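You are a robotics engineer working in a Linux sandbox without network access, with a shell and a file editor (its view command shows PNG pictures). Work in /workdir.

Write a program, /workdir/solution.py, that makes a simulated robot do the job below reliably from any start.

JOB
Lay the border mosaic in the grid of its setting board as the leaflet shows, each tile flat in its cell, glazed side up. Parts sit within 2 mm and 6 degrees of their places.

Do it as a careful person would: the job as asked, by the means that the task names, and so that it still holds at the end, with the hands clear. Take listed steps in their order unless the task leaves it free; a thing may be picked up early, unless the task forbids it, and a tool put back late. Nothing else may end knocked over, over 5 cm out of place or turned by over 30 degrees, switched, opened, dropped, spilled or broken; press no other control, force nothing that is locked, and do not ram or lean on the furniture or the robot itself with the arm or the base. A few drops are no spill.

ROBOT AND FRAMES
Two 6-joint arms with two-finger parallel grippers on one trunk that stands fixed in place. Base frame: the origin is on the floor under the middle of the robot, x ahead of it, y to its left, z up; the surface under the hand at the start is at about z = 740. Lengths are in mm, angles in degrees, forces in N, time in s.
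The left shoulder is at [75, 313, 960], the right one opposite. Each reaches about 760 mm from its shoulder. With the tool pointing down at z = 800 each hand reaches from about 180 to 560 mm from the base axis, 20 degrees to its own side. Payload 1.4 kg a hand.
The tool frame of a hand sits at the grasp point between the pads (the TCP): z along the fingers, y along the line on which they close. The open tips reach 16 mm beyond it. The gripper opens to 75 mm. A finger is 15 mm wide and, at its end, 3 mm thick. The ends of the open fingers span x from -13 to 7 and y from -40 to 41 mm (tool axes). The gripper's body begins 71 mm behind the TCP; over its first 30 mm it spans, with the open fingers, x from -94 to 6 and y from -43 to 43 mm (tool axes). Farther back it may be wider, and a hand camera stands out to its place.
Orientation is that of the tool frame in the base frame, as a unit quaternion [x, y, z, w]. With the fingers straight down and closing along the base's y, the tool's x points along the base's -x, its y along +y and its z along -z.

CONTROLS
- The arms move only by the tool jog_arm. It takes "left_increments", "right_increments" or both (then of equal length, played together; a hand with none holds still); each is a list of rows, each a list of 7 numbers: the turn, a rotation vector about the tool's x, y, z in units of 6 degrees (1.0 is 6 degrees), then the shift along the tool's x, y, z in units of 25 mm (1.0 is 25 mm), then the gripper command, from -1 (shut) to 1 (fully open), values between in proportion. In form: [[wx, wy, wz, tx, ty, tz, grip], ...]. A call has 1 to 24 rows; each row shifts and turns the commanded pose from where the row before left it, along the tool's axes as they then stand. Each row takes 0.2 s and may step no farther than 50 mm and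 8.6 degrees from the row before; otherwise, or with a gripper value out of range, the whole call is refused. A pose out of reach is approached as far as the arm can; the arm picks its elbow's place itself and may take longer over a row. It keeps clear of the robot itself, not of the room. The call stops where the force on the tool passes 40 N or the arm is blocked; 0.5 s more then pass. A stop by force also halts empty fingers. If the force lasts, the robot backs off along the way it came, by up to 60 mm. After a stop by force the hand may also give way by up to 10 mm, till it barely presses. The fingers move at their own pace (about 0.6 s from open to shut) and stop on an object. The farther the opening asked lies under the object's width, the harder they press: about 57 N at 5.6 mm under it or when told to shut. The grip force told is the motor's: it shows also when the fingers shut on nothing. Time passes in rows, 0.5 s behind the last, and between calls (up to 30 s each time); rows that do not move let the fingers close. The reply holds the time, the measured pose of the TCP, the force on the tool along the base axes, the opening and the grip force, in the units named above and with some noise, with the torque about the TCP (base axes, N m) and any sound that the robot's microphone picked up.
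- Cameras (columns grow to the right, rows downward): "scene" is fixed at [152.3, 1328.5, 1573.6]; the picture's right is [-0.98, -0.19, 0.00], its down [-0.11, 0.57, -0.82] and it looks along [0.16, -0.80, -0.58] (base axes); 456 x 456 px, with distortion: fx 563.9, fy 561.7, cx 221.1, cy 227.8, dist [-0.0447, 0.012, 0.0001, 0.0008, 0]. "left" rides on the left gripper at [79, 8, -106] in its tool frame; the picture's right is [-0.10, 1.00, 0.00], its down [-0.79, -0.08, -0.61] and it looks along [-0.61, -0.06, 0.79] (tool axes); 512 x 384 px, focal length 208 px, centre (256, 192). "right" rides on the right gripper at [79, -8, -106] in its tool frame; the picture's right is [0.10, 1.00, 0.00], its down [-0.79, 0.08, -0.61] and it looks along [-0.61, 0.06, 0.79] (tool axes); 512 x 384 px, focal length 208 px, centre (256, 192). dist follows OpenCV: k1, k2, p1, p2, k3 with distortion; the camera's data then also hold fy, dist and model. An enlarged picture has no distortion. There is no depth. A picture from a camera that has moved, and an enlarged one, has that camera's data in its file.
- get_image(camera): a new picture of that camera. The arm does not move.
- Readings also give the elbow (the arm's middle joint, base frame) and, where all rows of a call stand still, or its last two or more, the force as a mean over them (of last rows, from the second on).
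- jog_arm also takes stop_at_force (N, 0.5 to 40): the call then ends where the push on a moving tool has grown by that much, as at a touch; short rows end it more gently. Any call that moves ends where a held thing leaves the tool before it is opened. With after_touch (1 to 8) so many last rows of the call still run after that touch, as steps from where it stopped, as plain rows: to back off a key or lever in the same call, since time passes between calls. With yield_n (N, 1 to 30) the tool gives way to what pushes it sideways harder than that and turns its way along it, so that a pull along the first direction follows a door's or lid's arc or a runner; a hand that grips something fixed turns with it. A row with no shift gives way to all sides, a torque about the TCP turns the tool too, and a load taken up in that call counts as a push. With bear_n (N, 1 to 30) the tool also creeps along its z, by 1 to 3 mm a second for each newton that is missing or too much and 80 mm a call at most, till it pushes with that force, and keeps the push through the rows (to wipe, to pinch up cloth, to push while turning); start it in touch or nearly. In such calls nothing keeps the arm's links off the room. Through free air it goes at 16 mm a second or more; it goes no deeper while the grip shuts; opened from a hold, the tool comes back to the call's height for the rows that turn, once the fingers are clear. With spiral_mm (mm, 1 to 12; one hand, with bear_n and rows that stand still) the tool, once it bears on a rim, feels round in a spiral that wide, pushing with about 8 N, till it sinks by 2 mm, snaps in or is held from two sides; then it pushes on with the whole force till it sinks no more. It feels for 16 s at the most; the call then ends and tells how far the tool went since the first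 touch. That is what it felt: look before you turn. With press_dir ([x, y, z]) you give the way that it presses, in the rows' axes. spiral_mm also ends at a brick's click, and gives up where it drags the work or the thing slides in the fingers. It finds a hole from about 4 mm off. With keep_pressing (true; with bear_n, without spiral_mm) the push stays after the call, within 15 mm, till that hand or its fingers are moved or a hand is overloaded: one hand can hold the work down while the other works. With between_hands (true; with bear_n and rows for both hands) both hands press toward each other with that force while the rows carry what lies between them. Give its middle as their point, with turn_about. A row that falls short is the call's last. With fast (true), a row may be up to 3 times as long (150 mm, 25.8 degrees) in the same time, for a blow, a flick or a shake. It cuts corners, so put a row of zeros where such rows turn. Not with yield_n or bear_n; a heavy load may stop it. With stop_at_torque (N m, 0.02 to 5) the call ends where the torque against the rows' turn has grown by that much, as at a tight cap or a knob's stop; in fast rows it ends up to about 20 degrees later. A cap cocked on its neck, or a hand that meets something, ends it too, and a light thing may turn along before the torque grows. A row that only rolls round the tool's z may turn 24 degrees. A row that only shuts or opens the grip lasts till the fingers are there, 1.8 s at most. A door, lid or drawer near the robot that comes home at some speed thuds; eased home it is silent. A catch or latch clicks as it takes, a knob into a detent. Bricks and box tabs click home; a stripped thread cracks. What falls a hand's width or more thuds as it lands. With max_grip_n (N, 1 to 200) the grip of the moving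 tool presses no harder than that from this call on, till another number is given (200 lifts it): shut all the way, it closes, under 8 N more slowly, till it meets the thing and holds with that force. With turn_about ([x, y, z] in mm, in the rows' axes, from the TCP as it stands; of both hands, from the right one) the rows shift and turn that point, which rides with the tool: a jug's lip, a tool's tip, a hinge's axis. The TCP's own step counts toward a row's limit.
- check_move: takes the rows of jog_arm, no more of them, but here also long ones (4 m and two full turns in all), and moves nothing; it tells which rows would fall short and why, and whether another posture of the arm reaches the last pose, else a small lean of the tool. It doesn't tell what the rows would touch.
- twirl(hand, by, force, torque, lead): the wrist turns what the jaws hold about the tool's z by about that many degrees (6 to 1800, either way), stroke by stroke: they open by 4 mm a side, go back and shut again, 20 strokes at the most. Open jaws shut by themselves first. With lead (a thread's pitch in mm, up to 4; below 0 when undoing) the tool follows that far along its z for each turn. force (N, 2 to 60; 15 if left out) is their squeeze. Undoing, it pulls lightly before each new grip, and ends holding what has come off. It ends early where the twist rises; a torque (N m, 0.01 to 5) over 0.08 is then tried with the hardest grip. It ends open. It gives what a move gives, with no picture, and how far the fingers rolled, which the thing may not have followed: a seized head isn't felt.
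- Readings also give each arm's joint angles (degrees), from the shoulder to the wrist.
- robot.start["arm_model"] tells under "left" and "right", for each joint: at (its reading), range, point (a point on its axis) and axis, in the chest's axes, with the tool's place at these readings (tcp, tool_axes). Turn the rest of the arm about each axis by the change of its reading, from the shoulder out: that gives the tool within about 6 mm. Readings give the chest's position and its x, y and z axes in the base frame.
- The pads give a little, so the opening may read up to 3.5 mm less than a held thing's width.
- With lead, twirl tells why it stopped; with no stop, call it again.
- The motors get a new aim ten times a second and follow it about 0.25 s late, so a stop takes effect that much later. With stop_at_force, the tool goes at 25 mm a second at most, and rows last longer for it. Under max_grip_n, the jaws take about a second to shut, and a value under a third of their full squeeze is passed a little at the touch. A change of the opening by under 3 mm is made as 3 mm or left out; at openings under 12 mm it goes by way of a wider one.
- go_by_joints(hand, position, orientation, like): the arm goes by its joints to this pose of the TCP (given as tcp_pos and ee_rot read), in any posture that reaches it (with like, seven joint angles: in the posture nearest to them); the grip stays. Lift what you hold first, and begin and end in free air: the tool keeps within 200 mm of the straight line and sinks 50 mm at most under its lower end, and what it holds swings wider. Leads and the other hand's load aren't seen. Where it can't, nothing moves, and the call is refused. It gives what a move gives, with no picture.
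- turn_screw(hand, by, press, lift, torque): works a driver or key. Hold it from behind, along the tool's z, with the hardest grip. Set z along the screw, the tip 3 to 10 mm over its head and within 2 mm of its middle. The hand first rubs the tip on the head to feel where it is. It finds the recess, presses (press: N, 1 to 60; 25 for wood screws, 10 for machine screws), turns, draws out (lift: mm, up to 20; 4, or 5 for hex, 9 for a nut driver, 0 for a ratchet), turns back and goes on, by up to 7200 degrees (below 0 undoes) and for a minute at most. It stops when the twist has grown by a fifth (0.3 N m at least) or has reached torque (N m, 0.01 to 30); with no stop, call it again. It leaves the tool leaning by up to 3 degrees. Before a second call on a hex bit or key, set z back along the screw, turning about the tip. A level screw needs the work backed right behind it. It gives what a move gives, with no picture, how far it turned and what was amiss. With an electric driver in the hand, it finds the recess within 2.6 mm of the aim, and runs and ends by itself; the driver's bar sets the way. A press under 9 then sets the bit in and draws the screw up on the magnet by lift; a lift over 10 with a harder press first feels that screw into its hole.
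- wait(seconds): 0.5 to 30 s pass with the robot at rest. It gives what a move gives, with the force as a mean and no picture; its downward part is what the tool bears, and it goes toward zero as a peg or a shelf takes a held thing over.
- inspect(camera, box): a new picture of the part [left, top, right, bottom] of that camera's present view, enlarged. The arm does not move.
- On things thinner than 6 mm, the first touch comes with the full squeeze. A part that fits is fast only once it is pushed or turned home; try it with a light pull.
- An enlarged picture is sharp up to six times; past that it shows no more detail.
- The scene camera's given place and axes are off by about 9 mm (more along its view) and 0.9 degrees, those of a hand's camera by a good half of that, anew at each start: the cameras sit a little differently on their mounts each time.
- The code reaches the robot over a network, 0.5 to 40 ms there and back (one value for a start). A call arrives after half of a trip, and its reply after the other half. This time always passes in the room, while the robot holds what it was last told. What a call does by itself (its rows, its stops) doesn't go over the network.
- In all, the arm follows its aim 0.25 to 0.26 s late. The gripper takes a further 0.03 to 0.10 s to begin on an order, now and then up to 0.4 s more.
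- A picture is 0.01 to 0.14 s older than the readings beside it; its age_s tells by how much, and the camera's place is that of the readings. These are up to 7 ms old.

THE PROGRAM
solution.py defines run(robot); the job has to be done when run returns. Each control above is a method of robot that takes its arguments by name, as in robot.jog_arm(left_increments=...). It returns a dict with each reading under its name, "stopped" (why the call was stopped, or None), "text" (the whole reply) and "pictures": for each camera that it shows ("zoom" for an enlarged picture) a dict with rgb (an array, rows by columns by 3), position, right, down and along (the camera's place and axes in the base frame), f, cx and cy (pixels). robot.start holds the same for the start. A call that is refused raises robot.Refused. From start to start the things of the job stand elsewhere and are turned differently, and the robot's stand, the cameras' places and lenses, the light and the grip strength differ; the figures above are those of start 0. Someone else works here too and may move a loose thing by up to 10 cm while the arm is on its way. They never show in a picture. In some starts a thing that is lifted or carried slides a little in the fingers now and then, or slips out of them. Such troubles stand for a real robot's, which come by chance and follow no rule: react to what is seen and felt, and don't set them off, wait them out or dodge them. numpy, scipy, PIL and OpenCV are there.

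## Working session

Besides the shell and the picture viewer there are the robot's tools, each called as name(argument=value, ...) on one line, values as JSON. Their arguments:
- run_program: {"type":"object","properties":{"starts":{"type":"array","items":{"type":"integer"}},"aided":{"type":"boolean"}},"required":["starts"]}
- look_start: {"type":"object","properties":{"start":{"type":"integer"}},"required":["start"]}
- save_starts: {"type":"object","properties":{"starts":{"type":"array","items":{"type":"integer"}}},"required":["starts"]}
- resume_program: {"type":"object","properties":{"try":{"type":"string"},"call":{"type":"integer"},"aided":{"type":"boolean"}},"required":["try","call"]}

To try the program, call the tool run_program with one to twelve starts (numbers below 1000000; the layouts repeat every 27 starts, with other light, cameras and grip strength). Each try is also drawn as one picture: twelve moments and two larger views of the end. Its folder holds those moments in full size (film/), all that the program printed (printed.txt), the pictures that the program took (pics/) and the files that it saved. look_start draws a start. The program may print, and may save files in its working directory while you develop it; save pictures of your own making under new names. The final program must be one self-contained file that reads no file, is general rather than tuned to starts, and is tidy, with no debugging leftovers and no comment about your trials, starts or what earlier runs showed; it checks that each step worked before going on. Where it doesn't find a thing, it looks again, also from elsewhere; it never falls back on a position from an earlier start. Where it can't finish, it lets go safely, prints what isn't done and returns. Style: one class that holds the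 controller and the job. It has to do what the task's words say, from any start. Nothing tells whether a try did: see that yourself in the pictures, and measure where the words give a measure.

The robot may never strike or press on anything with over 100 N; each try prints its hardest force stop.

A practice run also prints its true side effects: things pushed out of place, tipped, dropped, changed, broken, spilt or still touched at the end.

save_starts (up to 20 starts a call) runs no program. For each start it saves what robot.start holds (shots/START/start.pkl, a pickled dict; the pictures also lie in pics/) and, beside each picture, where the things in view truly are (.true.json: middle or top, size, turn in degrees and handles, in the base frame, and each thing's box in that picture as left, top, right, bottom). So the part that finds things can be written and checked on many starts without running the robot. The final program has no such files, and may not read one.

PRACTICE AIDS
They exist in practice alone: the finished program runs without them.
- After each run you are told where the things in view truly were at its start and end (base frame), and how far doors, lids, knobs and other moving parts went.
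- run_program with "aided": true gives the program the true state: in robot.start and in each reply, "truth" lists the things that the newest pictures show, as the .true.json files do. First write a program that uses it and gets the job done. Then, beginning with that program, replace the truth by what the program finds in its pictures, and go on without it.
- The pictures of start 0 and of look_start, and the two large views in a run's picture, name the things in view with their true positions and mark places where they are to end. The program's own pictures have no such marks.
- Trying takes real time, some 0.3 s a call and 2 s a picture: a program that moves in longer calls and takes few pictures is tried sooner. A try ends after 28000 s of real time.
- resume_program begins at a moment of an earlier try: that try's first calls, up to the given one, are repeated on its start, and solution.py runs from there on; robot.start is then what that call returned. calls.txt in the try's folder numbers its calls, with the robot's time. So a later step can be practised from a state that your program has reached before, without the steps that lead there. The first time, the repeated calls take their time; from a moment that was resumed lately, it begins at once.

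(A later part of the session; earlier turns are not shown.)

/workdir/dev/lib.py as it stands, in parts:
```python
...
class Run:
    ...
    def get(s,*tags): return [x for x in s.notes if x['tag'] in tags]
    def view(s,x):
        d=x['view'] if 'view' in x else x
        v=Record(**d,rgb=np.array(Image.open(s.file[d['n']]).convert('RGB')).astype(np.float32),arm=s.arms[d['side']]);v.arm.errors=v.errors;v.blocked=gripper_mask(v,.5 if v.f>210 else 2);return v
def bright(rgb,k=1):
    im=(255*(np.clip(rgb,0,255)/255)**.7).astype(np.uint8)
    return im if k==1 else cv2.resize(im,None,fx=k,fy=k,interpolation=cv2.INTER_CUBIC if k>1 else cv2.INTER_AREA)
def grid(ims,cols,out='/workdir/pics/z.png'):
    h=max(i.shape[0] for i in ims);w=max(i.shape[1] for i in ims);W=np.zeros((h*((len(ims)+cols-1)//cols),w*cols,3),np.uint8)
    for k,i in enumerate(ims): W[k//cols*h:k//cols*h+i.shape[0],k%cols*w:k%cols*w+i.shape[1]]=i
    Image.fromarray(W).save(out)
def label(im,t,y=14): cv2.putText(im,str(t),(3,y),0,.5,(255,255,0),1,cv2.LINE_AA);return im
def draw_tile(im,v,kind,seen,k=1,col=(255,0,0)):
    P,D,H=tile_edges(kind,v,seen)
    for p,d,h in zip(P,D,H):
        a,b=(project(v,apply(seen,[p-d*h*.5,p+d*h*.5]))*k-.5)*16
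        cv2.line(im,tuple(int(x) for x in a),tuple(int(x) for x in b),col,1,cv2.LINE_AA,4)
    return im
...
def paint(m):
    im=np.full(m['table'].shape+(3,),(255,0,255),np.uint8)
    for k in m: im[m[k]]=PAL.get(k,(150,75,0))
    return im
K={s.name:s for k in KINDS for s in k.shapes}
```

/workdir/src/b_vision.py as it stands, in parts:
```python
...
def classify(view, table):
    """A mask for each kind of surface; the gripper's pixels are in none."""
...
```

```bash
cd /workdir && cat dev/lib.py dev/t24.py dev/t25.py dev/e21.py dev/ed.py dev/t17.py; ls runs; ls runs/021_start10 | head -20
```

```text
import glob,pickle,json,time,sys
for f in sorted(glob.glob('/workdir/src/[a-c]_*.py')): exec(compile(open(f).read(),f,'exec'))
np.set_printoptions(precision=2,suppress=True,linewidth=200)
def mkview(c): return Record(rgb=c['rgb'].astype(np.float32),f=c['f'],centre=np.array([c['cx'],c['cy']]),read=camera_pose(c))
from PIL import Image
class Run:
    def __init__(s,name):
        s.dir=glob.glob(f'/workdir/runs/{name}')[0];d=pickle.load(open(s.dir+'/notes.pkl','rb'));s.start=d['start'];s.notes=d['notes']
        fs=sorted([f for f in glob.glob(s.dir+'/pics/*.png') if not f.split('/')[-1].startswith('000')],key=lambda f:int(f.split('/')[-1].split('_')[0]))
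        s.file=dict(zip([x['n'] for x in s.notes if x['tag']=='call' and x['name'] in('get_image','inspect')],fs))
        s.arms={k:make_arm(s.start,k) for k in('left','right')}
    def get(s,*tags): return [x for x in s.notes if x['tag'] in tags]
    def view(s,x):
        d=x['view'] if 'view' in x else x
        v=Record(**d,rgb=np.array(Image.open(s.file[d['n']]).convert('RGB')).astype(np.float32),arm=s.arms[d['side']]);v.arm.errors=v.errors;v.blocked=gripper_mask(v,.5 if v.f>210 else 2);return v
def bright(rgb,k=1):
    im=(255*(np.clip(rgb,0,255)/255)**.7).astype(np.uint8)
    return im if k==1 else cv2.resize(im,None,fx=k,fy=k,interpolation=cv2.INTER_CUBIC if k>1 else cv2.INTER_AREA)
def grid(ims,cols,out='/workdir/pics/z.png'):
    h=max(i.shape[0] for i in ims);w=max(i.shape[1] for i in ims);W=np.zeros((h*((len(ims)+cols-1)//cols),w*cols,3),np.uint8)
    for k,i in enumerate(ims): W[k//cols*h:k//cols*h+i.shape[0],k%cols*w:k%cols*w+i.shape[1]]=i
    Image.fromarray(W).save(out)
def label(im,t,y=14): cv2.putText(im,str(t),(3,y),0,.5,(255,255,0),1,cv2.LINE_AA);return im
def draw_tile(im,v,kind,seen,k=1,col=(255,0,0)):
    P,D,H=tile_edges(kind,v,seen)
    for p,d,h in zip(P,D,H):
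        a,b=(project(v,apply(seen,[p-d*h*.5,p+d*h*.5]))*k-.5)*16
        cv2.line(im,tuple(int(x) for x in a),tuple(int(x) for x in b),col,1,cv2.LINE_AA,4)
    return im
PAL=dict(table=(0,110,0),board=(120,100,100),rib=(255,100,0),white=(255,255,255),yellow=(255,255,0),blue=(0,80,255),grey=(0,255,255),black=(0,0,0))
def paint(m):
    im=np.full(m['table'].shape+(3,),(255,0,255),np.uint8)
    for k in m: im[m[k]]=PAL.get(k,(150,75,0))
    return im
K={s.name:s for k in KINDS for s in k.shapes}
exec(open('dev/lib.py').read())
# gather pose observations of a run: board views and depth of tiles
name=sys.argv[1];R=Run(name);obs=[]
pics=sorted(R.file);first=R.get('map')[0]
calls={x['n']:x for x in R.get('call')}
board=first['board'];E=dict(left=first['errors'][0],right=first['errors'][1])
# calibration views: whole pictures before the survey
firstobs=R.get('observe')[0]['n']
for n in pics:
    if n>=firstobs or calls[n]['name']!='get_image': continue
    side=calls[n]['args']['camera'];arm=R.arms[side];arm.errors=E[side]
    c=json.load(open(R.file[n][:-4]+'.json'));rgb=np.array(Image.open(R.file[n]).convert('RGB')).astype(np.float32)
    v=Record(rgb=rgb,f=c['f'],centre=np.array([c['cx'],c['cy']]));read=camera_pose(c)@inv(arm.mount)
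    f=search_ribs(v,inv(true_tool(arm,read)@true_mount(arm))@board,10)
    if f and f.matched>120 and f.share>.6: obs.append(dict(t='cal',n=n,side=side,read=read,seen=f.pose))
for x in R.get('register'):
    v=R.view(x);seen=inv(v.eye)@x['board'];best=None
    for dy in (0,-6,6):
        f=fit_board(v,seen@shift(0,dy),[3,3,3,1,1,1],(4,3,2,1,1),x['visible'],x['cell'][:3,3])
        if f and (not best or f.matched>best.matched): best=f
        if best and best.share>.7: break
    if best and best.matched>100 and best.share>.6: obs.append(dict(t='reg',n=x['n'],side='left',read=v.read,seen=best.pose,pivot=x['cell'][:3,3],width=v.width))
for x in R.get('locate'):
    v=R.view(x);k=K[x['kind']];p=x['prior'];ray=p[:3,3]-v.eye[:3,3];fits=[]
    for dz in (-10,-5,0,5,10):
        q=shift(*ray*dz/ray[2])@p;fits.append(fit_tile([v],k,q,errors_in_view(v,q,1.2,2.5,.3)))
    f=max(fits,key=lambda f:f.score)
    print(x['n'],v.arm.side,k.name,x['fit'][:3,3],'%.1f'%(x['fit'][2,3]-x['table']),'|',[(round(g.pose[2,3]-x['table'],1).item(),round(g.score,2).item()) for g in fits],round(180-slope(v.read)))
    if f.score>.45: obs.append(dict(t='tile',n=x['n'],side=v.arm.side,read=v.read,seen=inv(v.eye)@f.pose))
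pickle.dump((obs,board,E),open(f'/tmp/obs_{name}.pkl','wb'));print(len(obs))
exec(open('dev/lib.py').read())
def feats(arm,q):
    p=np.radians(np.cumsum(q[1:4]));l=arm.links*np.exp(-1j*p)
    T=forward(arm,q);com=apply(T,[-30,0,-130]);w=apply(T,arm.wrist)
    rad=unit(np.r_[(w-arm.base)[:2],0]);side=np.cross([0,0,1],rad)
    h=l[2].real+(com-w)@rad
    return dict(t1=(2*l[0].real+1.5*l[1].real+h)/500,t2=(1.5*l[1].real+h)/400,t3=h/100,t4=(com-w)@side/100,t5=T[2,1]*3)
TERMS={'sag1':(1,lambda q,f:f['t1']),'sag2':(2,lambda q,f:f['t2']),'sag3':(3,lambda q,f:f['t3']),'sag4':(4,lambda q,f:f['t4']),'sag5':(5,lambda q,f:f['t5']),
 'b3':(3,lambda q,f:np.tanh(f['t3']*10)),'b4':(4,lambda q,f:np.tanh(f['t4']*10))}
for j in range(6): TERMS[f'g{j}']=(j,lambda q,f,j=j:(q[j]-[40,40,90,50,0,0][j])/57)
def fit(name,terms,tilt,use=('cal','reg','tile'),show=False):
    R=RUNS[name];obs,board,E=pickle.load(open(f'/tmp/obs_{name}.pkl','rb'));arm=R.arms['left']
    O=[o for o in obs if o['side']=='left' and not(o['t']=='tile' and 940<o['n']<1000 and '021' in name)];O=[o for i,o in enumerate(O) if o['t']!='reg' or i==0 or norm(to_vector(inv(O[i-1]['read'])@o['read']))>15]
    for o in O: o['q']=inverse(arm,o['read']);o['f']=feats(arm,o['q'])
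    def res(x,allo=False):
        B=shift(*x[:3])@turn('z',x[3]);M=arm.mount@from_vector(x[10:16]);out=[]
        W=shift(*arm.base)@from_vector(np.r_[0,0,0,x[16:18]*tilt,0])@shift(*-arm.base)
        for o in O:
            q=o['q']+x[4:10]
            for t,a in zip(terms,x[18:]): q[TERMS[t][0]]+=a*TERMS[t][1](o['q'],o['f'])
            S=W@forward(arm,q)@M@o['seen']
            if o['t']=='tile': r=np.array([S[2,3]-x[2]+22.])/2
            else:
                P=shift(*o.get('pivot',inv(o['seen'])[:3,3]*[1,1,0]));r=to_vector(inv(B@P)@S@P)/[1,1,1,.3,.3,.3]
            if allo or o['t'] in use: out.append(r)
        if allo: return out
        return np.concatenate(out+[[(x[2]-762)/3],x[4:16]/[1,2,2,3,3,3,4,4,4,.4,.4,.4],x[16:]/1.0])
    x=least_squares(res,np.r_[board[:3,3],heading(board[:,0]),E['left'],np.zeros(2+len(terms))],max_nfev=8).x
    r=res(x,True);g=lambda t:np.array([a for a,o in zip(r,O) if o['t']==t])
    rms=lambda a:np.sqrt((a**2).mean(0))
    print(name,terms,tilt,'cost %.0f'%(res(x)**2).sum(),'reg',rms(g('reg'))*[1,1,1,.3,.3,.3],'tile',rms(g('tile'))*2,'par',x[16:])
    if show:
        print(x[:16])
        for a,o in zip(r,O): print(o['t'],o['n'],o['q'].round(0),a*([1,1,1,.3,.3,.3] if len(a)>1 else 2))
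RUNS={n:Run(n) for n in sys.argv[1:]}
if __name__=='__main__':
  for n in RUNS:
    fit(n,[],0,('cal',));fit(n,[],0);fit(n,[],1)
    for t in TERMS: fit(n,[t],1)
    fit(n,['sag1','sag2','sag3','sag4','sag5'],1);fit(n,[f'g{j}' for j in range(6)],1)
def rolls(robot):
    m=quick(robot);arm=m.layer
    def roll(tile,tipped=None):
        keep=getattr(tile.kind,'tipped',None);kind=tile.kind
        if tipped is not None: kind.tipped=tipped
        m.checked={};plan=m.plan_roll(tile);kind.tipped=keep
        if not plan: raise Trouble('no roll plan for '+kind.name)
        a,g,place=plan;log('ROLL' if tipped is None else 'SPOIL',kind.name,g.lean,g.height,g.width,to_vector(place),'tool',180-slope(place@g.pose))
        m.pick(a,tile,g);m.put_down(a,place);n=len(m.tiles);m.search(*m.lost.pop());return m.tiles[-1]
    for kind,side,depth in((PENCIL,0,1),(PENCIL,0,1),(NARROW,1,2),(WIDE,1,2),(WHITE,2,2),(LOZENGE,0,2),(PENCIL,0,1)):
        ts=[t for t in m.loose(kind) if t.kind is kind and any(m.can_pick(arm,t.pose,g,t) for g in GRASPS[kind.name][:20])]
        if not ts: log('NONE',kind.name);continue
        t=min(ts,key=lambda t:abs(norm(t.pose[:2,3]-arm.base[:2])-380)+100*(t.range==0))
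        try:
            n=outward(kind.outline)[side];a=heading(n)-90
            R=turn('z',a)@turn('x',-heading([kind.height/2,(kind.outline@n).max()])-13)@turn('z',-a)
            t=roll(t,shift(z=-apply(R,kind.rings)[...,2].min())@R)
            if depth>1 and t.kind is kind.shapes[1]:
                R=turn('x',-heading([t.kind.height/2,5.5])-12);t=roll(t,shift(z=-apply(R,t.kind.rings)[...,2].min())@R)
            for _ in range(4):
                if t.kind is kind: break
                t=roll(t)
        except Trouble as e:
            log('TROUBLE',e);m.lost.clear()
            with suppress(Trouble): m.put_back()
        open('log.txt','w').write('\n'.join(LINES)+'\n')
    m.park(arm)
def main(robot):
    (rolls if is_start(robot,233.1,497.1) else full)(robot)
import re
class F:
    def __init__(s,p): s.p=p;s.s=open(p).read()
    def __enter__(s): return s
    def __exit__(s,t,*a):
        if t is None: open(s.p,'w').write(s.s)
    def swap(s,name,new):
        m=re.search(r'^    def %s\(.*?(?=^    def |^    @property|^    # ---|\Z)'%name,s.s,re.S|re.M);assert m,name
        s.s=s.s[:m.start()]+(new.strip('\n')+'\n\n' if new.strip() else '')+s.s[m.end():]
    def func(s,name,new):
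        m=re.search(r'^def %s\(.*?(?=^def |^[A-Z#]|\Z)'%name,s.s,re.S|re.M);assert m,name
        s.s=s.s[:m.start()]+(new.strip('\n')+'\n\n\n' if new.strip() else '')+s.s[m.end():]
    def rep(s,a,b):
        assert s.s.count(a)==1,(a,s.s.count(a));s.s=s.s.replace(a,b)
exec(open('dev/lib.py').read())
R=Run(sys.argv[1]);ns=[int(a) for a in sys.argv[2:]]
ims=[]
for x in R.get('register','load','locate'):
    if x['n'] in ns:
        v=R.view(x);k=1.25;im=bright(v.rgb,k)
        if x['tag']=='register':
            for p in project(v,apply(x['ribs'],RIB_POINTS[x['visible']]))*k: cv2.circle(im,(int(p[0]),int(p[1])),1,(0,255,255),-1)
        elif x['tag']=='load': draw_tile(im,v,K[x['kind']],inv(true_mount(v.arm))@x['fit'],k)
        else: draw_tile(im,v,K[x['kind']],inv(v.eye)@x['fit'],k)
        ims.append(label(im,f"{x['tag']} {x['n']}"))
grid(ims,2)
002_start1
003_start0
004_start0
005_start0
006_start0
006_start1
006_start4
007_start4
008_start4
009_start0
009_start12
009_start2
009_start7
010_start0
010_start5
011_start0
011_start9
012_start0
012_start4
013_start4
014_start0
015_start10
015_start4
016_start1
016_start10
016_start12
016_start2
016_start3
016_start5
017_start10
017_start11
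017_start13
017_start6
017_start7
017_start8
018_start10
019_start10
019_start4
020_start0
020_start10
021_start0
021_start10
calls.txt
film
film.png
log.txt
notes.pkl
pics
printed.txt
solution.py
```

```bash
cd /workdir && grep -v "line up\|ribs \|rub to\|load\|check_move\|touch\|lifted" runs/021_start10/log.txt | cut -c1-220 | head -330
```

```text
  78   78.2 calibrated [-0.    0.32  1.12 -0.84 -3.58 -2.79 -1.87  0.06 -4.18  0.1   0.07 -0.66] [0. 0. 0. 0. 0. 0. 0. 0. 0. 0. 0. 0.] [149.18 498.99 760.87   0.     0.   -46.21]
 110  117.0 survey [2, 4, 4, 2, 3, 4]
 113  123.9 TILE lozenge [415.8  151.78 738.87 140.67] (3.5, 0, 36)
 116  126.4    match [0.  1.5] 0.88 0.71
 117  126.4    locate [ 2.16 -3.09 -4.05  0.15  0.09  0.94] 0.45
 124  133.3    gripped 35.30 of 36.02 [ 0.07  0.4  -0.29 -0.26 -0.11 -0.06]
 142  150.2    RELEASE 1 [ 0.13 -0.36  6.02 -0.32 -0.05 -0.11]
 153  159.9 LAID lozenge [ 0.01 -0.12 -0.74  0.38  0.21  0.3 ] [-0.82 -0.54 -0.66 -0.95] 0.47
 156  165.0 TILE lozenge [-65.86 910.97 738.87 164.92] None
 157  165.0 FERRY left 40 6.50 36.02 [-58.93 693.69 740.02   0.     0.   164.92]
 161  170.7    match [-7.5  7.5] 0.47 0.15
 161  170.7 TROUBLE Trouble the lozenge isn't where it was
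 164  174.8 SEARCH lozenge [-65.86 910.97 738.87] lozenge [-65.86 910.97 738.87 164.92] 0.88
 168  179.7       hypo lozenge 0 0.59 0.19 0.48 [-14.16 -11.51   9.55  -4.74  -6.34  -2.18]
 168  179.7       hypo lozenge 0 0.59 0.19 0.48 [-14.16 -11.51   9.55  -4.74  -6.34  -2.18]
 168  179.7       hypo lozenge on its side 0 0.57 0.06 0.23 [ 3.16  1.43 -3.7   0.25 -1.11  1.57]
 168  179.7       hypo lozenge on its side 0 0.57 0.06 0.23 [ 3.16  1.43 -3.7   0.25 -1.11  1.57]
 168  179.7       hypo lozenge on its side 180 0.57 0.07 0.24 [-6.61 -2.82 -5.31 -0.26 -2.9  -1.79]
 168  179.7       hypo lozenge on its side 180 0.57 0.07 0.24 [-6.61 -2.82 -5.31 -0.26 -2.9  -1.79]
 168  179.7       hypo lozenge upside down 0 0.57 0.29 0.57 [-2.37 -6.23  2.15  3.08  0.2   1.67]
 168  179.7       hypo lozenge upside down 0 0.57 0.29 0.57 [-2.37 -6.23  2.15  3.08  0.2   1.67]
 168  179.7 FOUND lozenge upside down [-66.8  924.13 741.02] 40.48 3.09 0.57
 171  184.5 SEARCH lozenge [  9.14 985.97 738.87] lozenge [-71.86 909.47 738.87 164.92] 0.89
 174  189.2       hypo lozenge 0 0.69 0.12 0.46 [-1.65 -4.27  2.66  1.28 -0.13 -0.92]
 174  189.2       hypo lozenge 0 0.69 0.12 0.46 [-1.65 -4.27  2.66  1.28 -0.13 -0.92]
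 174  189.2       hypo lozenge on its side 0 0.67 0.06 0.28 [-0.34 -2.53 -0.92  0.52  1.78 -0.22]
 174  189.2       hypo lozenge on its side 0 0.67 0.06 0.28 [-0.34 -2.53 -0.92  0.52  1.78 -0.22]
 174  189.2       hypo lozenge on its side 180 0.67 0.07 0.28 [ 0.17 -0.07 -0.67  0.67  0.87 -1.83]
 174  189.2       hypo lozenge on its side 180 0.67 0.07 0.28 [ 0.17 -0.07 -0.67  0.67  0.87 -1.83]
 174  189.2       hypo lozenge upside down 0 0.58 0.41 0.70 [  0.55 -13.13   4.57   3.87  -1.15  -0.28]
 174  189.2       hypo lozenge upside down 0 0.58 0.41 0.70 [  0.55 -13.13   4.57   3.87  -1.15  -0.28]
 174  189.2 FOUND lozenge upside down [-81.21 908.58 743.44] 38.49 4.03 0.70
 174  189.2    truth ('lozenge tile', [-66.0, 887.0, 745.0], 168.0, 0, [740.0, 751.0])
 174  189.2 TILE lozenge upside down [-81.21 908.58 743.44  38.51] None
 174  189.2 DRAG left 35.00 [  28.47 -106.25    0.  ]
 178  198.4    match [18. -9.] 0.49 0.00
 182  201.7    match [3.  1.5] 0.67 0.00
 192  222.2 SEARCH lozenge [-31.74 794.83 738.87] lozenge [-31.45 775.98 744.37 164.92] 0.84
 195  224.7       hypo lozenge 0 0.89 0.53 0.98 [-0.04  0.14  7.35 -1.38 -2.28 -1.59]
 195  224.7       hypo lozenge 0 0.89 0.41 0.86 [ 0.12  0.76  7.98  1.61 -4.62  0.13]
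 195  224.7       hypo lozenge on its side 0 0.60 0.18 0.36 [0.44 0.6  4.91 4.58 0.53 2.95]
 195  224.7       hypo lozenge on its side 0 0.60 0.10 0.28 [-0.43 -3.09  9.1  -0.49 12.17 -1.18]
 195  224.7       hypo lozenge on its side 180 0.60 0.20 0.38 [ 1.35  3.57 12.2   4.63  0.95  2.18]
 195  224.7       hypo lozenge on its side 180 0.60 0.13 0.31 [  0.49  -1.36   5.36   0.97 -16.27  -1.31]
 195  224.7       hypo lozenge upside down 0 0.73 0.58 0.95 [ 0.95  1.38  2.84  2.41  0.03 -0.96]
 195  224.7       hypo lozenge upside down 0 0.73 0.25 0.62 [-0.75  0.77  4.43  8.7  20.42 -0.85]
 195  224.7 FOUND lozenge [-31.45 775.83 746.21] 163.35 2.67 0.98
 195  224.7    truth ('lozenge tile', [-34.0, 767.0, 745.0], 165.0, 0, [740.0, 751.0])
 196  224.7 TILE lozenge [-31.45 775.83 746.21 163.35] (3.5, 0, 36)
 199  229.7    match [-1.5 -3. ] 0.89 0.71
 200  229.7    locate [-0.53 -0.93 -0.09 -0.6   0.21 -1.79] 0.49
 207  236.0    gripped 35.30 of 36.02 [ 0.09 -1.07  0.65 -0.24 -0.21 -0.17]
 220  248.5    RELEASE 1 [ 0.04 -0.8   5.61 -0.24  0.26 -0.08]
 232  258.7 LAID lozenge [ 0.46  0.15 -0.38  0.4  -0.13  0.2 ] [-0.33 -0.17 -0.44 -0.6 ] 0.50
 237  264.1 TILE white corner [241.71 739.45 738.87  18.06] (3.5, 0, 30)
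 241  267.7    match [-6.  0.] 1.00 1.00
 245  271.0    match [0. 0.] 1.00 1.00
 246  271.0    locate [ 0.53 -0.3  -0.03 -0.14 -0.44  1.82] 0.57
 253  277.8    gripped 29.50 of 30.50 [-0.34  0.57 -0.81 -0.08 -0.21  0.07]
 278  298.3    RELEASE 1 [-0.12 -0.37  5.08 -0.25 -0.17  0.14]
 288  306.9 LAID white corner [-0.46  0.24 -0.57 -0.25  0.09  0.02] [-0.64 -0.47 -0.53 -0.66] 0.62
 301  312.3 TILE white corner [ 544.41  512.1   738.87 -113.14] (3.5, 10, 30)
 305  315.9    match [-1.5  0. ] 0.99 1.00
 306  315.9    locate [-6.27  0.42 -5.32  0.24 -0.5   1.89] 0.45
 313  322.7    gripped 29.70 of 30.50 [-0.76  0.11  0.4  -0.21  0.05 -0.07]
 336  341.9    RELEASE 1 [ 0.14 -0.43  5.6  -0.11  0.05  0.01]
 348  351.7 LAID white corner [-0.01  0.17 -1.04 -0.2   1.11 -0.5 ] [-1.11 -0.58 -1.23 -1.34] 0.51
 363  358.2 TILE white corner [615.73 348.43 738.87 156.54] None
 366  358.2 FERRY left 20 3.50 30.50 [480.6  414.92 740.02   0.     0.    96.54]
 370  362.6    match [-4.5  6. ] 0.96 0.98
 373  364.8    match [1.5 0. ] 0.98 0.98
 374  364.8    locate [-0.11  0.71 -0.73  0.34 -0.42  1.1 ] 0.49
 380  371.6    gripped 0.00 of 30.50 [ 0.07 -0.05 -1.19 -0.16 -0.03  0.25]
 382  373.7 TROUBLE Trouble the white corner wasn't gripped by its sides
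 385  377.5 SEARCH white corner [612.54 353.73 738.87] white corner [617.04 346.23 738.87 156.54] 0.99
 388  381.0       hypo white corner 0 1.00 0.62 1.12 [-7.41 -3.37 -7.17  1.23 -0.77  0.79]
 388  381.0       hypo white corner 0 1.00 0.62 1.12 [-7.41 -3.37 -7.17  1.23 -0.77  0.79]
 388  381.0       hypo white corner on its side 0 0.93 0.16 0.50 [ 0.95  0.74 -0.06 -0.35 -0.83  1.53]
 388  381.0       hypo white corner on its side 0 0.93 0.16 0.50 [ 0.95  0.74 -0.06 -0.35 -0.83  1.53]
 388  381.0       hypo white corner on its side 180 0.93 0.08 0.43 [-2.61  0.8   3.38  0.43 -2.93  1.12]
 388  381.0       hypo white corner on its side 180 0.93 0.08 0.43 [-2.61  0.8   3.38  0.43 -2.93  1.12]
 388  381.0       hypo white corner upside down 0 0.70 0.39 0.74 [-1.93 -0.53 -1.24 -1.4  -3.94 -3.22]
 388  381.0       hypo white corner upside down 0 0.70 0.39 0.74 [-1.93 -0.53 -1.24 -1.4  -3.94 -3.22]
 388  381.0 FOUND white corner [620.68 349.37 731.7 ] 157.32 1.45 1.12
 388  381.0    truth ('corner tile', [624.0, 357.0, 745.0], -21.0, 0, [740.0, 751.0])
 396  381.0 TILE white corner [620.68 349.37 731.7  157.32] None
 396  381.0 DRAG left 20.00 [-106.25   28.47    0.  ]
 399  387.6    match [-1.5  1.5] 0.96 0.99
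 409  407.9 SEARCH white corner [512.93 379.34 738.87] white corner [502.43 374.84 738.87 150.52] 0.98
 412  410.8       hypo white corner 0 1.00 0.65 1.15 [-3.9  -2.09 -8.7   0.96  2.19  1.72]
 412  410.8       hypo white corner 0 1.00 0.65 1.15 [-3.9  -2.09 -8.7   0.96  2.19  1.72]
 412  410.8       hypo white corner on its side 0 0.89 0.06 0.39 [ 0.22  0.15  7.01 -1.88  0.6   0.5 ]
 412  410.8       hypo white corner on its side 0 0.89 0.13 0.45 [ -0.03  -1.84   8.39 -11.88 -30.59  -3.23]
 412  410.8       hypo white corner on its side 180 0.89 0.09 0.42 [-1.03 -1.13  9.82  1.87  1.36 -1.38]
 412  410.8       hypo white corner on its side 180 0.89 0.10 0.42 [ 0.88  1.28  6.49 10.22 27.5  -5.28]
 412  410.8       hypo white corner upside down 0 0.69 0.45 0.80 [-1.23  1.09  1.94  0.05 -0.77 -3.98]
 412  410.8       hypo white corner upside down 0 0.69 0.45 0.80 [-1.23  1.09  1.94  0.05 -0.77 -3.98]
 412  410.8 FOUND white corner [503.85 376.24 730.17] 152.26 2.39 1.15
 412  410.8    truth ('corner tile', [507.0, 382.0, 745.0], -27.0, 0, [740.0, 751.0])
 420  410.8 TILE white corner [503.85 376.24 730.17 152.26] None
 420  410.8 DRAG left 0.00 [ 0. 40.  0.]
 423  416.6    match [-3.  0.] 1.00 1.00
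 432  432.6 SEARCH white corner [500.85 416.24 738.87] white corner [503.85 410.24 738.87 150.52] 0.98
 435  435.5       hypo white corner 0 1.00 0.67 1.17 [-3.25 -2.6  -8.57  0.67  1.8   0.95]
 435  435.5       hypo white corner 0 1.00 0.67 1.17 [-3.25 -2.6  -8.57  0.67  1.8   0.95]
 435  435.5       hypo white corner on its side 0 0.87 0.11 0.42 [-1.29 -1.27 -2.14  3.15  0.86  0.36]
 435  435.5       hypo white corner on its side 0 0.87 0.11 0.42 [-1.29 -1.27 -2.14  3.15  0.86  0.36]
 435  435.5       hypo white corner on its side 180 0.87 0.11 0.43 [ 1.06 -1.56  1.    2.94  0.6   1.15]
 435  435.5       hypo white corner on its side 180 0.87 0.11 0.43 [ 1.06 -1.56  1.    2.94  0.6   1.15]
 435  435.5       hypo white corner upside down 0 0.69 0.50 0.84 [-2.14 -0.26 -2.04  2.88  2.31 -5.46]
 435  435.5       hypo white corner upside down 0 0.69 0.50 0.84 [-2.14 -0.26 -2.04  2.88  2.31 -5.46]
 435  435.5 FOUND white corner [506.46 410.91 730.29] 151.48 1.92 1.17
 435  435.5    truth ('corner tile', [509.0, 417.0, 745.0], -27.0, 0, [740.0, 751.0])
 443  435.5 TILE white corner [506.46 410.91 730.29 151.48] None
 443  435.5 DRAG left 0.00 [-38.64  10.35   0.  ]
 446  441.3    match [-3.   1.5] 0.99 1.00
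 456  458.8 SEARCH white corner [464.83 422.76 738.87] white corner [461.83 422.76 738.87 150.52] 0.98
 459  461.9       hypo white corner 0 0.99 0.66 1.16 [-2.59 -2.88 -7.9   0.4   1.34 -2.33]
 459  461.9       hypo white corner 0 0.99 0.66 1.16 [-2.59 -2.88 -7.9   0.4   1.34 -2.33]
 459  461.9       hypo white corner on its side 0 0.85 0.13 0.43 [ 0.15  2.27  0.15  2.3   1.55 -3.89]
 459  461.9       hypo white corner on its side 0 0.85 0.13 0.43 [ 0.15  2.27  0.15  2.3   1.55 -3.89]
 459  461.9       hypo white corner on its side 180 0.85 0.15 0.46 [ 1.36 -0.84 -0.61  1.88  2.5   5.86]
 459  461.9       hypo white corner on its side 180 0.85 0.15 0.46 [ 1.36 -0.84 -0.61  1.88  2.5   5.86]
 459  461.9       hypo white corner upside down 0 0.70 0.54 0.89 [-2.73  0.16 -3.23  2.61  1.79 -2.74]
 459  461.9       hypo white corner upside down 0 0.70 0.54 0.89 [-2.73  0.16 -3.23  2.61  1.79 -2.74]
 459  461.9 FOUND white corner [462.5  423.99 730.97] 148.19 1.40 1.16
 459  461.9    truth ('corner tile', [465.0, 429.0, 745.0], -31.0, 0, [740.0, 751.0])
 467  461.9 TILE white corner [462.5  423.99 730.97 148.19] None
 467  461.9 DRAG left 0.00 [-38.64  10.35   0.  ]
 470  467.4    match [-3.  -1.5] 0.99 1.00
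 481  485.8 SEARCH white corner [420.86 432.84 738.87] white corner [417.52 433.29 738.87 144.5 ] 0.99
 484  488.4       hypo white corner 0 1.00 0.67 1.17 [-3.33 -2.61 -6.92  0.79  0.71  0.28]
 484  488.4       hypo white corner 0 1.00 0.67 1.17 [-3.33 -2.61 -6.92  0.79  0.71  0.28]
 484  488.4       hypo white corner on its side 0 0.84 0.20 0.50 [ 1.11 -1.13  0.55 -0.65  1.88  3.09]
 484  488.4       hypo white corner on its side 0 0.84 0.20 0.50 [ 1.11 -1.13  0.55 -0.65  1.88  3.09]
 484  488.4       hypo white corner on its side 180 0.84 0.15 0.45 [-0.21  0.99 -0.25 -0.03  1.8  -2.04]
 484  488.4       hypo white corner on its side 180 0.84 0.15 0.45 [-0.21  0.99 -0.25 -0.03  1.8  -2.04]
 484  488.4       hypo white corner upside down 0 0.70 0.48 0.83 [-1.88 -0.02 -2.55  0.77  1.07 -5.6 ]
 484  488.4       hypo white corner upside down 0 0.70 0.48 0.83 [-1.88 -0.02 -2.55  0.77  1.07 -5.6 ]
 484  488.4 FOUND white corner [417.25 436.48 731.95] 144.79 1.06 1.17
 484  488.4    truth ('corner tile', [421.0, 440.0, 745.0], -34.0, 0, [740.0, 751.0])
 492  488.4 TILE white corner [417.25 436.48 731.95 144.79] None
 492  488.4 DRAG left 0.00 [-38.64  10.35   0.  ]
 495  493.9    match [-1.5 -1.5] 0.97 1.00
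 505  511.3 SEARCH white corner [377.11 445.33 738.87] white corner [375.61 445.33 738.87 144.5 ] 0.98
 508  514.0       hypo white corner 0 1.00 0.57 1.06 [-2.03 -3.33 -6.22  1.26  0.51 -2.71]
 508  514.0       hypo white corner 0 1.00 0.57 1.06 [-2.03 -3.33 -6.22  1.26  0.51 -2.71]
 508  514.0       hypo white corner on its side 0 0.83 0.12 0.41 [ 0.01  0.7   0.83 -1.33 -0.25  3.11]
 508  514.0       hypo white corner on its side 0 0.83 0.12 0.41 [ 0.01  0.7   0.83 -1.33 -0.25  3.11]
 508  514.0       hypo white corner on its side 180 0.83 0.15 0.45 [ 0.14  0.51 -1.86 -1.1   0.03  2.57]
 508  514.0       hypo white corner on its side 180 0.83 0.15 0.45 [ 0.14  0.51 -1.86 -1.1   0.03  2.57]
 508  514.0       hypo white corner upside down 0 0.71 0.49 0.84 [-1.48  0.55 -1.65  0.73  0.68 -2.48]
 508  514.0       hypo white corner upside down 0 0.71 0.49 0.84 [-1.48  0.55 -1.65  0.73  0.68 -2.48]
 508  514.0 FOUND white corner [376.2  446.86 732.64] 141.80 1.36 1.06
 508  514.0    truth ('corner tile', [379.0, 450.0, 745.0], -37.0, 0, [740.0, 751.0])
 518  514.0 TILE white corner [376.2  446.86 732.64 141.8 ] (6.5, 0, 30)
 521  520.0    match [-3.  3.] 0.87 0.72
 522  520.0    locate [-1.03  0.11  1.7   0.07 -0.05 -2.54] 0.53
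 529  526.0    gripped 29.50 of 30.50 [-0.59 -0.2  -0.38  0.11 -0.07 -0.07]
 547  540.0    RELEASE 1 [ 0.2   0.56  5.27 -0.1  -0.    0.11]
 559  552.5 LAID white corner [ 0.07 -0.24 -0.8  -0.18 -0.02 -0.66] [-0.86 -0.77 -0.75 -0.85] 0.60
 563  560.2 TILE white corner [-198.36  798.79  738.87   66.23] None
 566  560.2 FERRY left 30 3.50 30.50 [-101.46  707.51  740.02    0.      0.     66.23]
 569  565.6    match [18.  -7.5] 0.72 0.89
 570  569.1   ! jog_arm None  angles: [-40.3, 13.9, 0.0, 97.3, 69.2, 89.6, -0.3] | right_elbow: [123.0, -354.1, 1216.1] | left joints allow a turn about the tool's z of: [0.0, -240.0] | chest position: [-0.0, -0.1, 960.0
 571  570.0   ! jog_arm None  angles: [-40.3, 13.9, 0.0, 97.3, 69.2, 89.6, -0.3] | right_elbow: [123.0, -354.1, 1216.1] | left joints allow a turn about the tool's z of: [0.0, -240.0] | chest position: [-0.0, -0.1, 960.0
 571  570.0 TROUBLE Trouble the left arm fell short of its goal
 574  575.7 TILE white corner [-199.37  797.51  738.87   66.23] None
 576  575.7 FERRY left 30 3.50 30.50 [-101.46  707.51  740.02    0.      0.     66.23]
 579  580.7    match [18.  -7.5] 0.71 0.86
 580  584.2   ! jog_arm None  angles: [-40.3, 13.9, 0.0, 97.3, 69.2, 89.6, -0.3] | right_elbow: [123.0, -354.1, 1216.1] | left joints allow a turn about the tool's z of: [0.0, -240.0] | chest position: [-0.0, -0.1, 960.0
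 581  585.1   ! jog_arm None  angles: [-40.3, 13.9, 0.0, 97.3, 69.2, 89.6, -0.3] | right_elbow: [123.0, -354.1, 1216.1] | left joints allow a turn about the tool's z of: [0.0, -240.0] | chest position: [-0.0, -0.1, 960.0
 581  585.1 TROUBLE Trouble the left arm fell short of its goal
 584  591.0 DRAG left 20.00 [ 106.07 -106.07    0.  ]
 588  597.5    match [12.  -7.5] 0.80 0.91
 591  599.8    match [3.  1.5] 0.88 1.00
 602  618.2 TILE white corner [-79.73 671.49 738.87  54.19] (3.5, -10, 30)
 606  622.0    match [ 1.5 -3. ] 0.99 1.00
 607  622.0    locate [-3.38  1.13  7.13  0.02 -0.05 -5.19] 0.64
 611  626.0    gripped 29.70 of 30.50 [-0.82  0.81  0.51 -0.32 -0.27  0.  ]
 695  688.3    RELEASE 10 [ 0.95 -0.44  5.46 -0.32 -0.65 -0.05]
 707  701.7 LAID white corner [ 1.19 -4.97  1.86  9.34  4.21  0.99] [ 4.71  1.31 -1.1   3.86] 0.53
 709  709.2    SEAT [-1.11  1.57  0.  ] [-1.17  5.04  0.  ]
 725  729.2 LAID white corner [ 1.17 -3.34  3.23  2.58  1.3   0.41] [4.02 3.13 2.38 3.76] 0.37
 727  735.7    SEAT [-0.5   0.85  0.  ] [-1.17  3.34  0.  ]
 743  758.2 LAID white corner [ 1.45 -4.29  3.49  0.98  1.54 -1.4 ] [3.77 3.85 2.94 3.46] 0.40
 745  764.8    SEAT [2.79 3.27 0.  ] [-1.58  4.41  0.  ]
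 762  789.5 LAID white corner [ 0.69 -4.09  3.23  6.04  4.    0.23] [5.06 3.37 1.03 4.24] 0.42
 764  789.5 TILE white corner [196.88 420.91 761.14 -45.92] (6.5, -20, 30)
 767  798.1    match [18.   4.5] 0.39 0.24
 770  800.4    match [-13.5  -3. ] 0.53 0.67
 773  802.7    match [15. -9.] 0.30 0.02
 773  802.7 TROUBLE Trouble the white corner isn't where it was
 777  808.3 SEARCH white corner [201.38 422.41 738.87] white corner [202.14 419.9  764.87 -46.92] 0.71
 781  811.2       hypo white corner 0 0.61 0.21 0.51 [ 0.06 -2.54 27.36  0.82  2.13  0.89]
 781  811.2       hypo white corner 0 0.61 0.21 0.51 [ 0.06 -2.54 27.36  0.82  2.13  0.89]
 781  811.2       hypo white corner on its side 0 0.58 0.10 0.27 [ 0.22 -0.67 27.1  -0.58 -0.47 -0.1 ]
 781  811.2       hypo white corner on its side 0 0.58 0.10 0.27 [ 0.22 -0.67 27.1  -0.58 -0.47 -0.1 ]
 781  811.2       hypo white corner on its side 180 0.58 0.06 0.23 [-0.42  0.67 28.33 -0.88 -0.13 -0.77]
 781  811.2       hypo white corner on its side 180 0.58 0.06 0.23 [-0.42  0.67 28.33 -0.88 -0.13 -0.77]
 781  811.2       hypo white corner upside down 0 0.51 0.22 0.48 [ 0.53 -1.84 26.63  3.55 -1.08 -3.79]
 781  811.2       hypo white corner upside down 0 0.51 0.22 0.48 [ 0.53 -1.84 26.63  3.55 -1.08 -3.79]
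 781  811.2 FOUND white corner [214.39 412.06 766.23] 43.05 2.29 0.51
 784  815.2 SEARCH white corner [276.38 497.41 738.87] white corner on its side [247.15 475.6  760.87 -45.41] 0.72
 788  818.9       hypo white corner 0 0.53 0.43 0.69 [-0.31  1.1  25.28  0.31 -3.46 -3.93]
 788  818.9       hypo white corner 0 0.53 0.29 0.56 [ 1.4  -0.36 23.81  6.21  6.28 -4.17]
 788  818.9       hypo white corner on its side 0 0.85 0.13 0.44 [-0.37 -0.34 26.57  3.18 -1.25 -2.16]
 788  818.9       hypo white corner on its side 0 0.85 0.13 0.44 [-0.37 -0.34 26.57  3.18 -1.25 -2.16]
 788  818.9       hypo white corner on its side 180 0.85 0.14 0.44 [-1.45  1.01 28.81 -0.85  0.28 -0.65]
 788  818.9       hypo white corner on its side 180 0.85 0.14 0.44 [-1.45  1.01 28.81 -0.85  0.28 -0.65]
 788  818.9       hypo white corner upside down 0 0.39 0.28 0.47 [ 1.16 -0.92 28.44  1.26 -3.65  6.  ]
 788  818.9       hypo white corner upside down 0 0.39 0.15 0.35 [ -0.34   0.26  23.86 -15.89 -13.22  -6.62]
 788  818.9 FOUND white corner [217.4  507.05 764.14] 80.35 3.47 0.69
 788  818.9    truth ('corner tile', [191.0, 481.0, 767.0], -46.0, 0, [762.0, 773.0])
 792  818.9 TILE white corner [217.4  507.05 764.14  80.35] (3.5, -20, 30)
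 795  822.4    match [ 3. -9.] 0.53 0.74
 797  828.7   ! jog_arm None  angles: [-40.3, 13.9, 0.0, 97.3, 69.2, 89.6, -0.3] | right_elbow: [123.1, -353.9, 1216.0] | left joints allow a turn about the tool's z of: [0.0, -250.0] | chest position: [-0.0, -0.1, 960.0
 798  829.6   ! jog_arm None  angles: [-40.3, 13.9, 0.0, 97.3, 69.2, 89.6, -0.3] | right_elbow: [123.1, -353.9, 1216.0] | left joints allow a turn about the tool's z of: [0.0, -250.0] | chest position: [-0.0, -0.1, 960.0
 798  829.6 TROUBLE Trouble the left arm fell short of its goal
 798  829.6 TILE white corner [ 220.4   498.05  764.14 -101.1 ] None
 800  829.6 FERRY left -10 6.50 30.50 [324.29 512.74 740.02   0.     0.   -71.1 ]
 804  838.1    match [18. -6.] 0.18 0.07
 804  838.1 TROUBLE Trouble the white corner isn't where it was
 808  842.0 SEARCH white corner [220.4  498.05 738.87] white corner on its side [ 201.54  428.42  764.87 -174.95] 0.62
 812  845.9       hypo white corner 0 0.62 0.12 0.43 [-1.21 -1.76 26.89  3.   -2.67  1.01]
 812  845.9       hypo white corner 0 0.62 0.12 0.43 [-1.21 -1.76 26.89  3.   -2.67  1.01]
 812  845.9       hypo white corner on its side 0 0.64 0.10 0.30 [-0.35  1.3  26.97  2.64  1.42 -1.88]
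 812  845.9       hypo white corner on its side 0 0.64 0.10 0.30 [-0.35  1.3  26.97  2.64  1.42 -1.88]
 812  845.9       hypo white corner on its side 180 0.64 0.24 0.44 [-1.41  2.68 27.37 -0.76  0.   -4.15]
 812  845.9       hypo white corner on its side 180 0.64 0.24 0.44 [-1.41  2.68 27.37 -0.76  0.   -4.15]
 812  845.9       hypo white corner upside down 0 0.42 0.07 0.28 [ 0.6   0.07 25.59 -0.41  0.59 -1.78]
 812  845.9       hypo white corner upside down 0 0.42 0.07 0.28 [ 0.6   0.07 25.59 -0.41  0.59 -1.78]
 812  845.9 FOUND white corner on its side [193.9  421.96 766.24] 0.91 0.76 0.44
 815  849.8 SEARCH white corner [295.4  573.05 738.87] white corner on its side [271.78 539.35 748.05 -45.41] 0.64
 818  853.0       hypo white corner 0 0.12 0.09 0.15 [-1.95 -0.36  7.89 -1.54 -0.6   2.24]
 818  853.0       hypo white corner 0 0.12 0.10 0.16 [-0.93 -0.21  8.27 32.74 22.25 -8.1 ]
 818  853.0       hypo white corner on its side 0 0.26 0.12 0.13 [-0.56  0.49  0.02 -0.17 -0.99 -0.76]
 818  853.0       hypo white corner on its side 0 0.26 0.12 0.13 [-0.56  0.49  0.02 -0.17 -0.99 -0.76]
 818  853.0       hypo white corner on its side 180 0.26 0.20 0.21 [-2.14 -1.18  1.78  0.58 -0.89  1.01]
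 818  853.0       hypo white corner on its side 180 0.26 0.20 0.21 [-2.14 -1.18  1.78  0.58 -0.89  1.01]
 818  853.0       hypo white corner upside down 0 0.12 0.15 0.21 [ 0.79  0.25 14.5  -1.36 -0.55 -1.35]
 818  853.0       hypo white corner upside down 0 0.12 0.15 0.21 [ 0.79  0.25 14.5  -1.36 -0.55 -1.35]
 818  853.0 FOUND white corner on its side [275.2  533.05 740.65] 135.59 1.07 0.21
 819  855.5   ! jog_arm None ngles: [-40.3, 13.9, 0.0, 97.3, 69.2, 89.6, -0.3] | right_elbow: [123.0, -353.9, 1216.1] | left joints allow a turn about the tool's z of: [130.0, -110.0] | chest position: [-0.0, -0.1, 960.0
 820  856.4   ! jog_arm None ngles: [-40.3, 13.9, 0.0, 97.3, 69.2, 89.6, -0.3] | right_elbow: [123.0, -353.9, 1216.1] | left joints allow a turn about the tool's z of: [130.0, -110.0] | chest position: [-0.0, -0.1, 960.0
 820  856.4 TROUBLE Trouble the left arm fell short of its goal
 853  894.1 TROUBLE Trouble no white corner was found
 857  899.0 SEARCH white corner [204.54 441.24 738.87] white corner on its side [ 90.82 466.72 760.87 -45.41] 0.68
 861  903.7       hypo white corner 0 0.33 0.02 0.19 [ 0.3  -0.14 21.84 -0.34 -0.8   1.  ]
 861  903.7       hypo white corner 0 0.33 0.05 0.22 [ -0.43  -0.32  21.39  46.55  42.02 -16.  ]
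 861  903.7       hypo white corner on its side 0 0.56 0.04 0.20 [-0.11  1.38 17.47 -0.7   0.44 -0.25]
 861  903.7       hypo white corner on its side 0 0.56 0.08 0.25 [-1.42  0.7   8.66 69.91 -3.56  0.21]
 861  903.7       hypo white corner on its side 180 0.56 0.05 0.21 [-0.35 -1.4  16.1   1.15 -0.82 -1.09]
 861  903.7       hypo white corner on its side 180 0.56 0.10 0.26 [ -0.03   0.57  11.86 -69.54   4.26   0.58]
 861  903.7       hypo white corner upside down 0 0.25 0.15 0.28 [ 1.32 -1.31 20.38  0.01  0.52  1.75]
 861  903.7       hypo white corner upside down 0 0.25 0.13 0.26 [-0.86  0.26 21.62 -7.98 -4.64  1.73]
 861  903.7 FOUND white corner upside down [ 75.45 488.58 759.25] 98.09 0.52 0.28
 864  908.1 SEARCH white corner [279.54 516.24 738.87] white corner on its side [251.77 474.3  760.87 -45.41] 0.73
 868  911.6       hypo white corner 0 0.37 0.36 0.55 [ 1.13 -0.5  22.47 -3.51 -0.47  6.78]
 868  911.6       hypo white corner 0 0.37 0.16 0.34 [-0.66 -0.18 24.46  5.45  9.23 -1.05]
 868  911.6       hypo white corner on its side 0 0.65 0.13 0.35 [ 0.21  1.49 24.07 -0.04 -1.23 -0.72]
 868  911.6       hypo white corner on its side 0 0.65 0.13 0.35 [ 0.21  1.49 24.07 -0.04 -1.23 -0.72]
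 868  911.6       hypo white corner on its side 180 0.65 0.12 0.33 [ 0.45 -0.27 25.36 -0.28  0.68 -0.6 ]
 868  911.6       hypo white corner on its side 180 0.65 0.12 0.33 [ 0.45 -0.27 25.36 -0.28  0.68 -0.6 ]
 868  911.6       hypo white corner upside down 0 0.25 0.28 0.40 [-0.06 -0.53 21.96 -0.57  5.95 -4.09]
 868  911.6       hypo white corner upside down 0 0.25 0.18 0.30 [ 0.48  2.89 19.71  3.06 22.54 -2.5 ]
 868  911.6 FOUND white corner [220.93 503.96 761.34] 79.04 3.54 0.55
 871  916.1 SEARCH white corner [279.54 366.24 738.87] white corner on its side [ 209.05  415.11  764.87 -174.95] 0.64
 875  920.8       hypo white corner 0 0.52 0.08 0.34 [ 2.99 -0.39 22.03 -0.76 -1.15 -1.01]
 875  920.8       hypo white corner 0 0.52 0.08 0.34 [ 2.99 -0.39 22.03 -0.76 -1.15 -1.01]
 875  920.8       hypo white corner on its side 0 0.53 0.18 0.34 [-1.31 -1.79 25.47  2.67  2.43 -1.42]
 875  920.8       hypo white corner on its side 0 0.53 0.18 0.34 [-1.31 -1.79 25.47  2.67  2.43 -1.42]
 875  920.8       hypo white corner on its side 180 0.53 0.15 0.30 [ 0.18  0.84 25.19  0.62 -0.69 -0.45]
 875  920.8       hypo white corner on its side 180 0.53 0.15 0.30 [ 0.18  0.84 25.19  0.62 -0.69 -0.45]
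 875  920.8       hypo white corner upside down 0 0.42 0.09 0.30 [-1.51 -0.44 26.82 -1.17 -1.96 -1.51]
 875  920.8       hypo white corner upside down 0 0.42 0.09 0.30 [-1.51 -0.44 26.82 -1.17 -1.96 -1.51]
 875  920.8 FOUND white corner [213.92 422.61 760.9 ] 89.31 1.38 0.34
 879  925.3 SEARCH white corner [129.54 516.24 738.87] white corner on its side [ 93.26 471.92 760.87 -45.41] 0.77
 883  928.3       hypo white corner 0 0.58 0.14 0.43 [ 2.55 -0.43 25.48 -2.1   0.63  0.82]
 883  928.3       hypo white corner 0 0.58 0.19 0.48 [-0.71  2.77 26.29 12.25  0.15  0.84]
 883  928.3       hypo white corner on its side 0 0.79 0.03 0.30 [-0.66 -0.2  22.57 -1.03 -0.23 -0.36]
 883  928.3       hypo white corner on its side 0 0.79 0.07 0.35 [-0.09 -1.01 11.6  69.53 -2.48 -0.12]
 883  928.3       hypo white corner on its side 180 0.79 0.03 0.30 [-0.09  0.24 21.99 -0.24 -0.48 -0.11]
 883  928.3       hypo white corner on its side 180 0.79 0.11 0.39 [ -0.73   1.52  12.34 -70.15   2.67  -0.05]
 883  928.3       hypo white corner upside down 0 0.42 0.12 0.33 [ 0.06  0.13 23.39 -1.01  0.13  1.64]
 883  928.3       hypo white corner upside down 0 0.42 0.14 0.34 [ 0.08 -1.59 24.12 -6.09 -4.48  1.84]
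 883  928.3 FOUND white corner [ 95.94 471.01 765.16] -46.07 12.25 0.48
 883  928.3 TROUBLE Trouble a white corner has gone missing
 886  932.4 SEARCH white corner [ 93.82 556.74 738.87] white corner on its side [ 79.92 483.65 760.87 157.3 ] 0.65
 890  935.9       hypo white corner 0 0.63 0.13 0.44 [ 0.72  0.5  25.88  2.86 -1.17  0.49]
 890  935.9       hypo white corner 0 0.63 0.15 0.47 [-0.05  1.61 25.07 11.25 -0.99  0.58]
 890  935.9       hypo white corner on its side 0 0.80 0.11 0.38 [ 0.1  -0.78 23.21 -1.49  1.43  4.47]
 890  935.9       hypo white corner on its side 0 0.80 0.03 0.31 [  0.13   0.26  22.44 -74.23  14.73  12.25]
 890  935.9       hypo white corner on its side 180 0.80 0.05 0.33 [-0.14  0.8  24.97 -1.32 -1.92  2.29]
 890  935.9       hypo white corner on its side 180 0.80 0.02 0.30 [ -0.43  -0.07  22.99  73.67 -14.53  12.58]
 890  935.9       hypo white corner upside down 0 0.48 0.15 0.39 [ 0.39 -0.06 20.34 -0.58  1.47  1.48]
 890  935.9       hypo white corner upside down 0 0.48 0.20 0.45 [-1.18 -1.7  27.02 -6.78 -5.67  2.05]
 890  935.9 FOUND white corner [ 94.24 475.12 763.94] -46.44 11.29 0.47
 893  939.5 SEARCH white corner [168.82 631.74 738.87] white corner on its side [121.55 612.97 760.87 -45.41] 0.75
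 896  943.0       hypo white corner 0 0.47 0.21 0.44 [ 4.61  2.39 31.89  2.71 -3.51  5.53]
 896  943.0       hypo white corner 0 0.47 0.13 0.37 [ -0.46  -0.66  20.28  -6.94 -11.68  -1.53]
 896  943.0       hypo white corner on its side 0 0.77 0.38 0.71 [-0.97 -0.46 21.11  7.47 -0.96 -0.77]
 896  943.0       hypo white corner on its side 0 0.77 0.38 0.71 [-0.97 -0.46 21.11  7.47 -0.96 -0.77]
 896  943.0       hypo white corner on its side 180 0.77 0.24 0.50 [-1.06  1.88 24.5  -5.1   1.1   0.64]
 896  943.0       hypo white corner on its side 180 0.77 0.24 0.50 [-1.06  1.88 24.5  -5.1   1.1   0.64]
 896  943.0       hypo white corner upside down 0 0.37 0.24 0.42 [ 2.15  1.24 25.65  1.24 -0.64  1.05]
 896  943.0       hypo white corner upside down 0 0.37 0.21 0.39 [  0.13  -1.12  20.17 -11.78  -8.     1.54]
 896  943.0 FOUND white corner on its side [116.05 613.33 759.98] -46.24 7.54 0.71
 896  943.0    truth ('corner tile', [91.0, 580.0, 767.0], -45.0, 0, [762.0, 773.0])
 896  943.0 TILE white corner on its side [116.05 613.33 759.98 -46.12] None
 896  943.0 FERRY left 0 28.08 11.00 [ 153.52  652.87  742.7    13.84  -34.47 -132.62]
 899  947.6    match [-13.5  12. ] 0.63 1.00
 902  949.8    match [ 12.  -16.5] 0.57 0.73
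 905  952.3    match [ 18.  -10.5] 0.48 0.89
 908  954.8    match [-12.  12.] 0.67 1.00
 908  954.8 TROUBLE Trouble the white corner on its side isn't where it was
 912  959.1 SEARCH white corner [120.55 610.33 738.87] white corner on its side [193.18 528.96 763.04 -45.41] 0.80
 916  962.4       hypo white corner 0 0.02 0.12 0.13 [ 1.55 -0.92 25.64  1.15  0.06 -1.04]
 916  962.4       hypo white corner 0 0.02 0.12 0.13 [ 1.55 -0.92 25.64  1.15  0.06 -1.04]
 916  962.4       hypo white corner on its side 0 0.27 0.02 0.03 [-0.18  0.68 -0.44 -0.87  0.54  1.13]
 916  962.4       hypo white corner on its side 0 0.27 0.02 0.03 [-0.18  0.68 -0.44 -0.87  0.54  1.13]
 916  962.4       hypo white corner on its side 180 0.27 0.02 0.04 [ 0.42 -0.97  0.1   0.84  0.56 -0.23]
 916  962.4       hypo white corner on its side 180 0.27 0.02 0.04 [ 0.42 -0.97  0.1   0.84  0.56 -0.23]
 916  962.4       hypo white corner upside down 0 0.04 0.44 0.46 [ 1.44 -3.78 24.46  0.52 -4.81  2.96]
 916  962.4       hypo white corner upside down 0 0.04 0.44 0.46 [ 1.44 -3.78 24.46  0.52 -4.81  2.96]
 916  962.4 FOUND white corner upside down [184.45 521.27 763.33] 99.28 4.84 0.46
 919  966.1 SEARCH white corner [195.55 685.33 738.87] white corner on its side [109.68 637.87 760.87 -45.41] 0.77
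 922  969.5       hypo white corner 0 0.54 0.10 0.37 [ 1.86  0.68 27.01  1.63 -0.46 -0.48]
 922  969.5       hypo white corner 0 0.54 0.11 0.38 [ -1.53  -0.11  25.97 -14.41  -6.71   1.13]
 922  969.5       hypo white corner on its side 0 0.83 0.32 0.61 [ 0.87 -1.69 23.32  4.24  0.8  -0.73]
```

```bash
cd /workdir && cat > dev/t26.py <<'E'
exec(open('dev/lib.py').read())
R=Run(sys.argv[1]);ns=[int(a) for a in sys.argv[2:]]
ims=[]
for x in R.get('search','identify'):
    if x['n'] in ns:
        v=R.view(x);k=1;im=bright(v.rgb,k)
        draw_tile(im,v,K[x['shape']],inv(v.eye)@x['pose'],k)
        ims+= [label(im,f"{x['tag']} {x['n']} {x['shape']}"),paint(classify(v,x['colours'][0 if v.arm.side=='left' else 1]))]
grid(ims,4)
E
python3 dev/t26.py 021_start10 164 168 174 195 777 781 784 788
```

```text
(no output)
```

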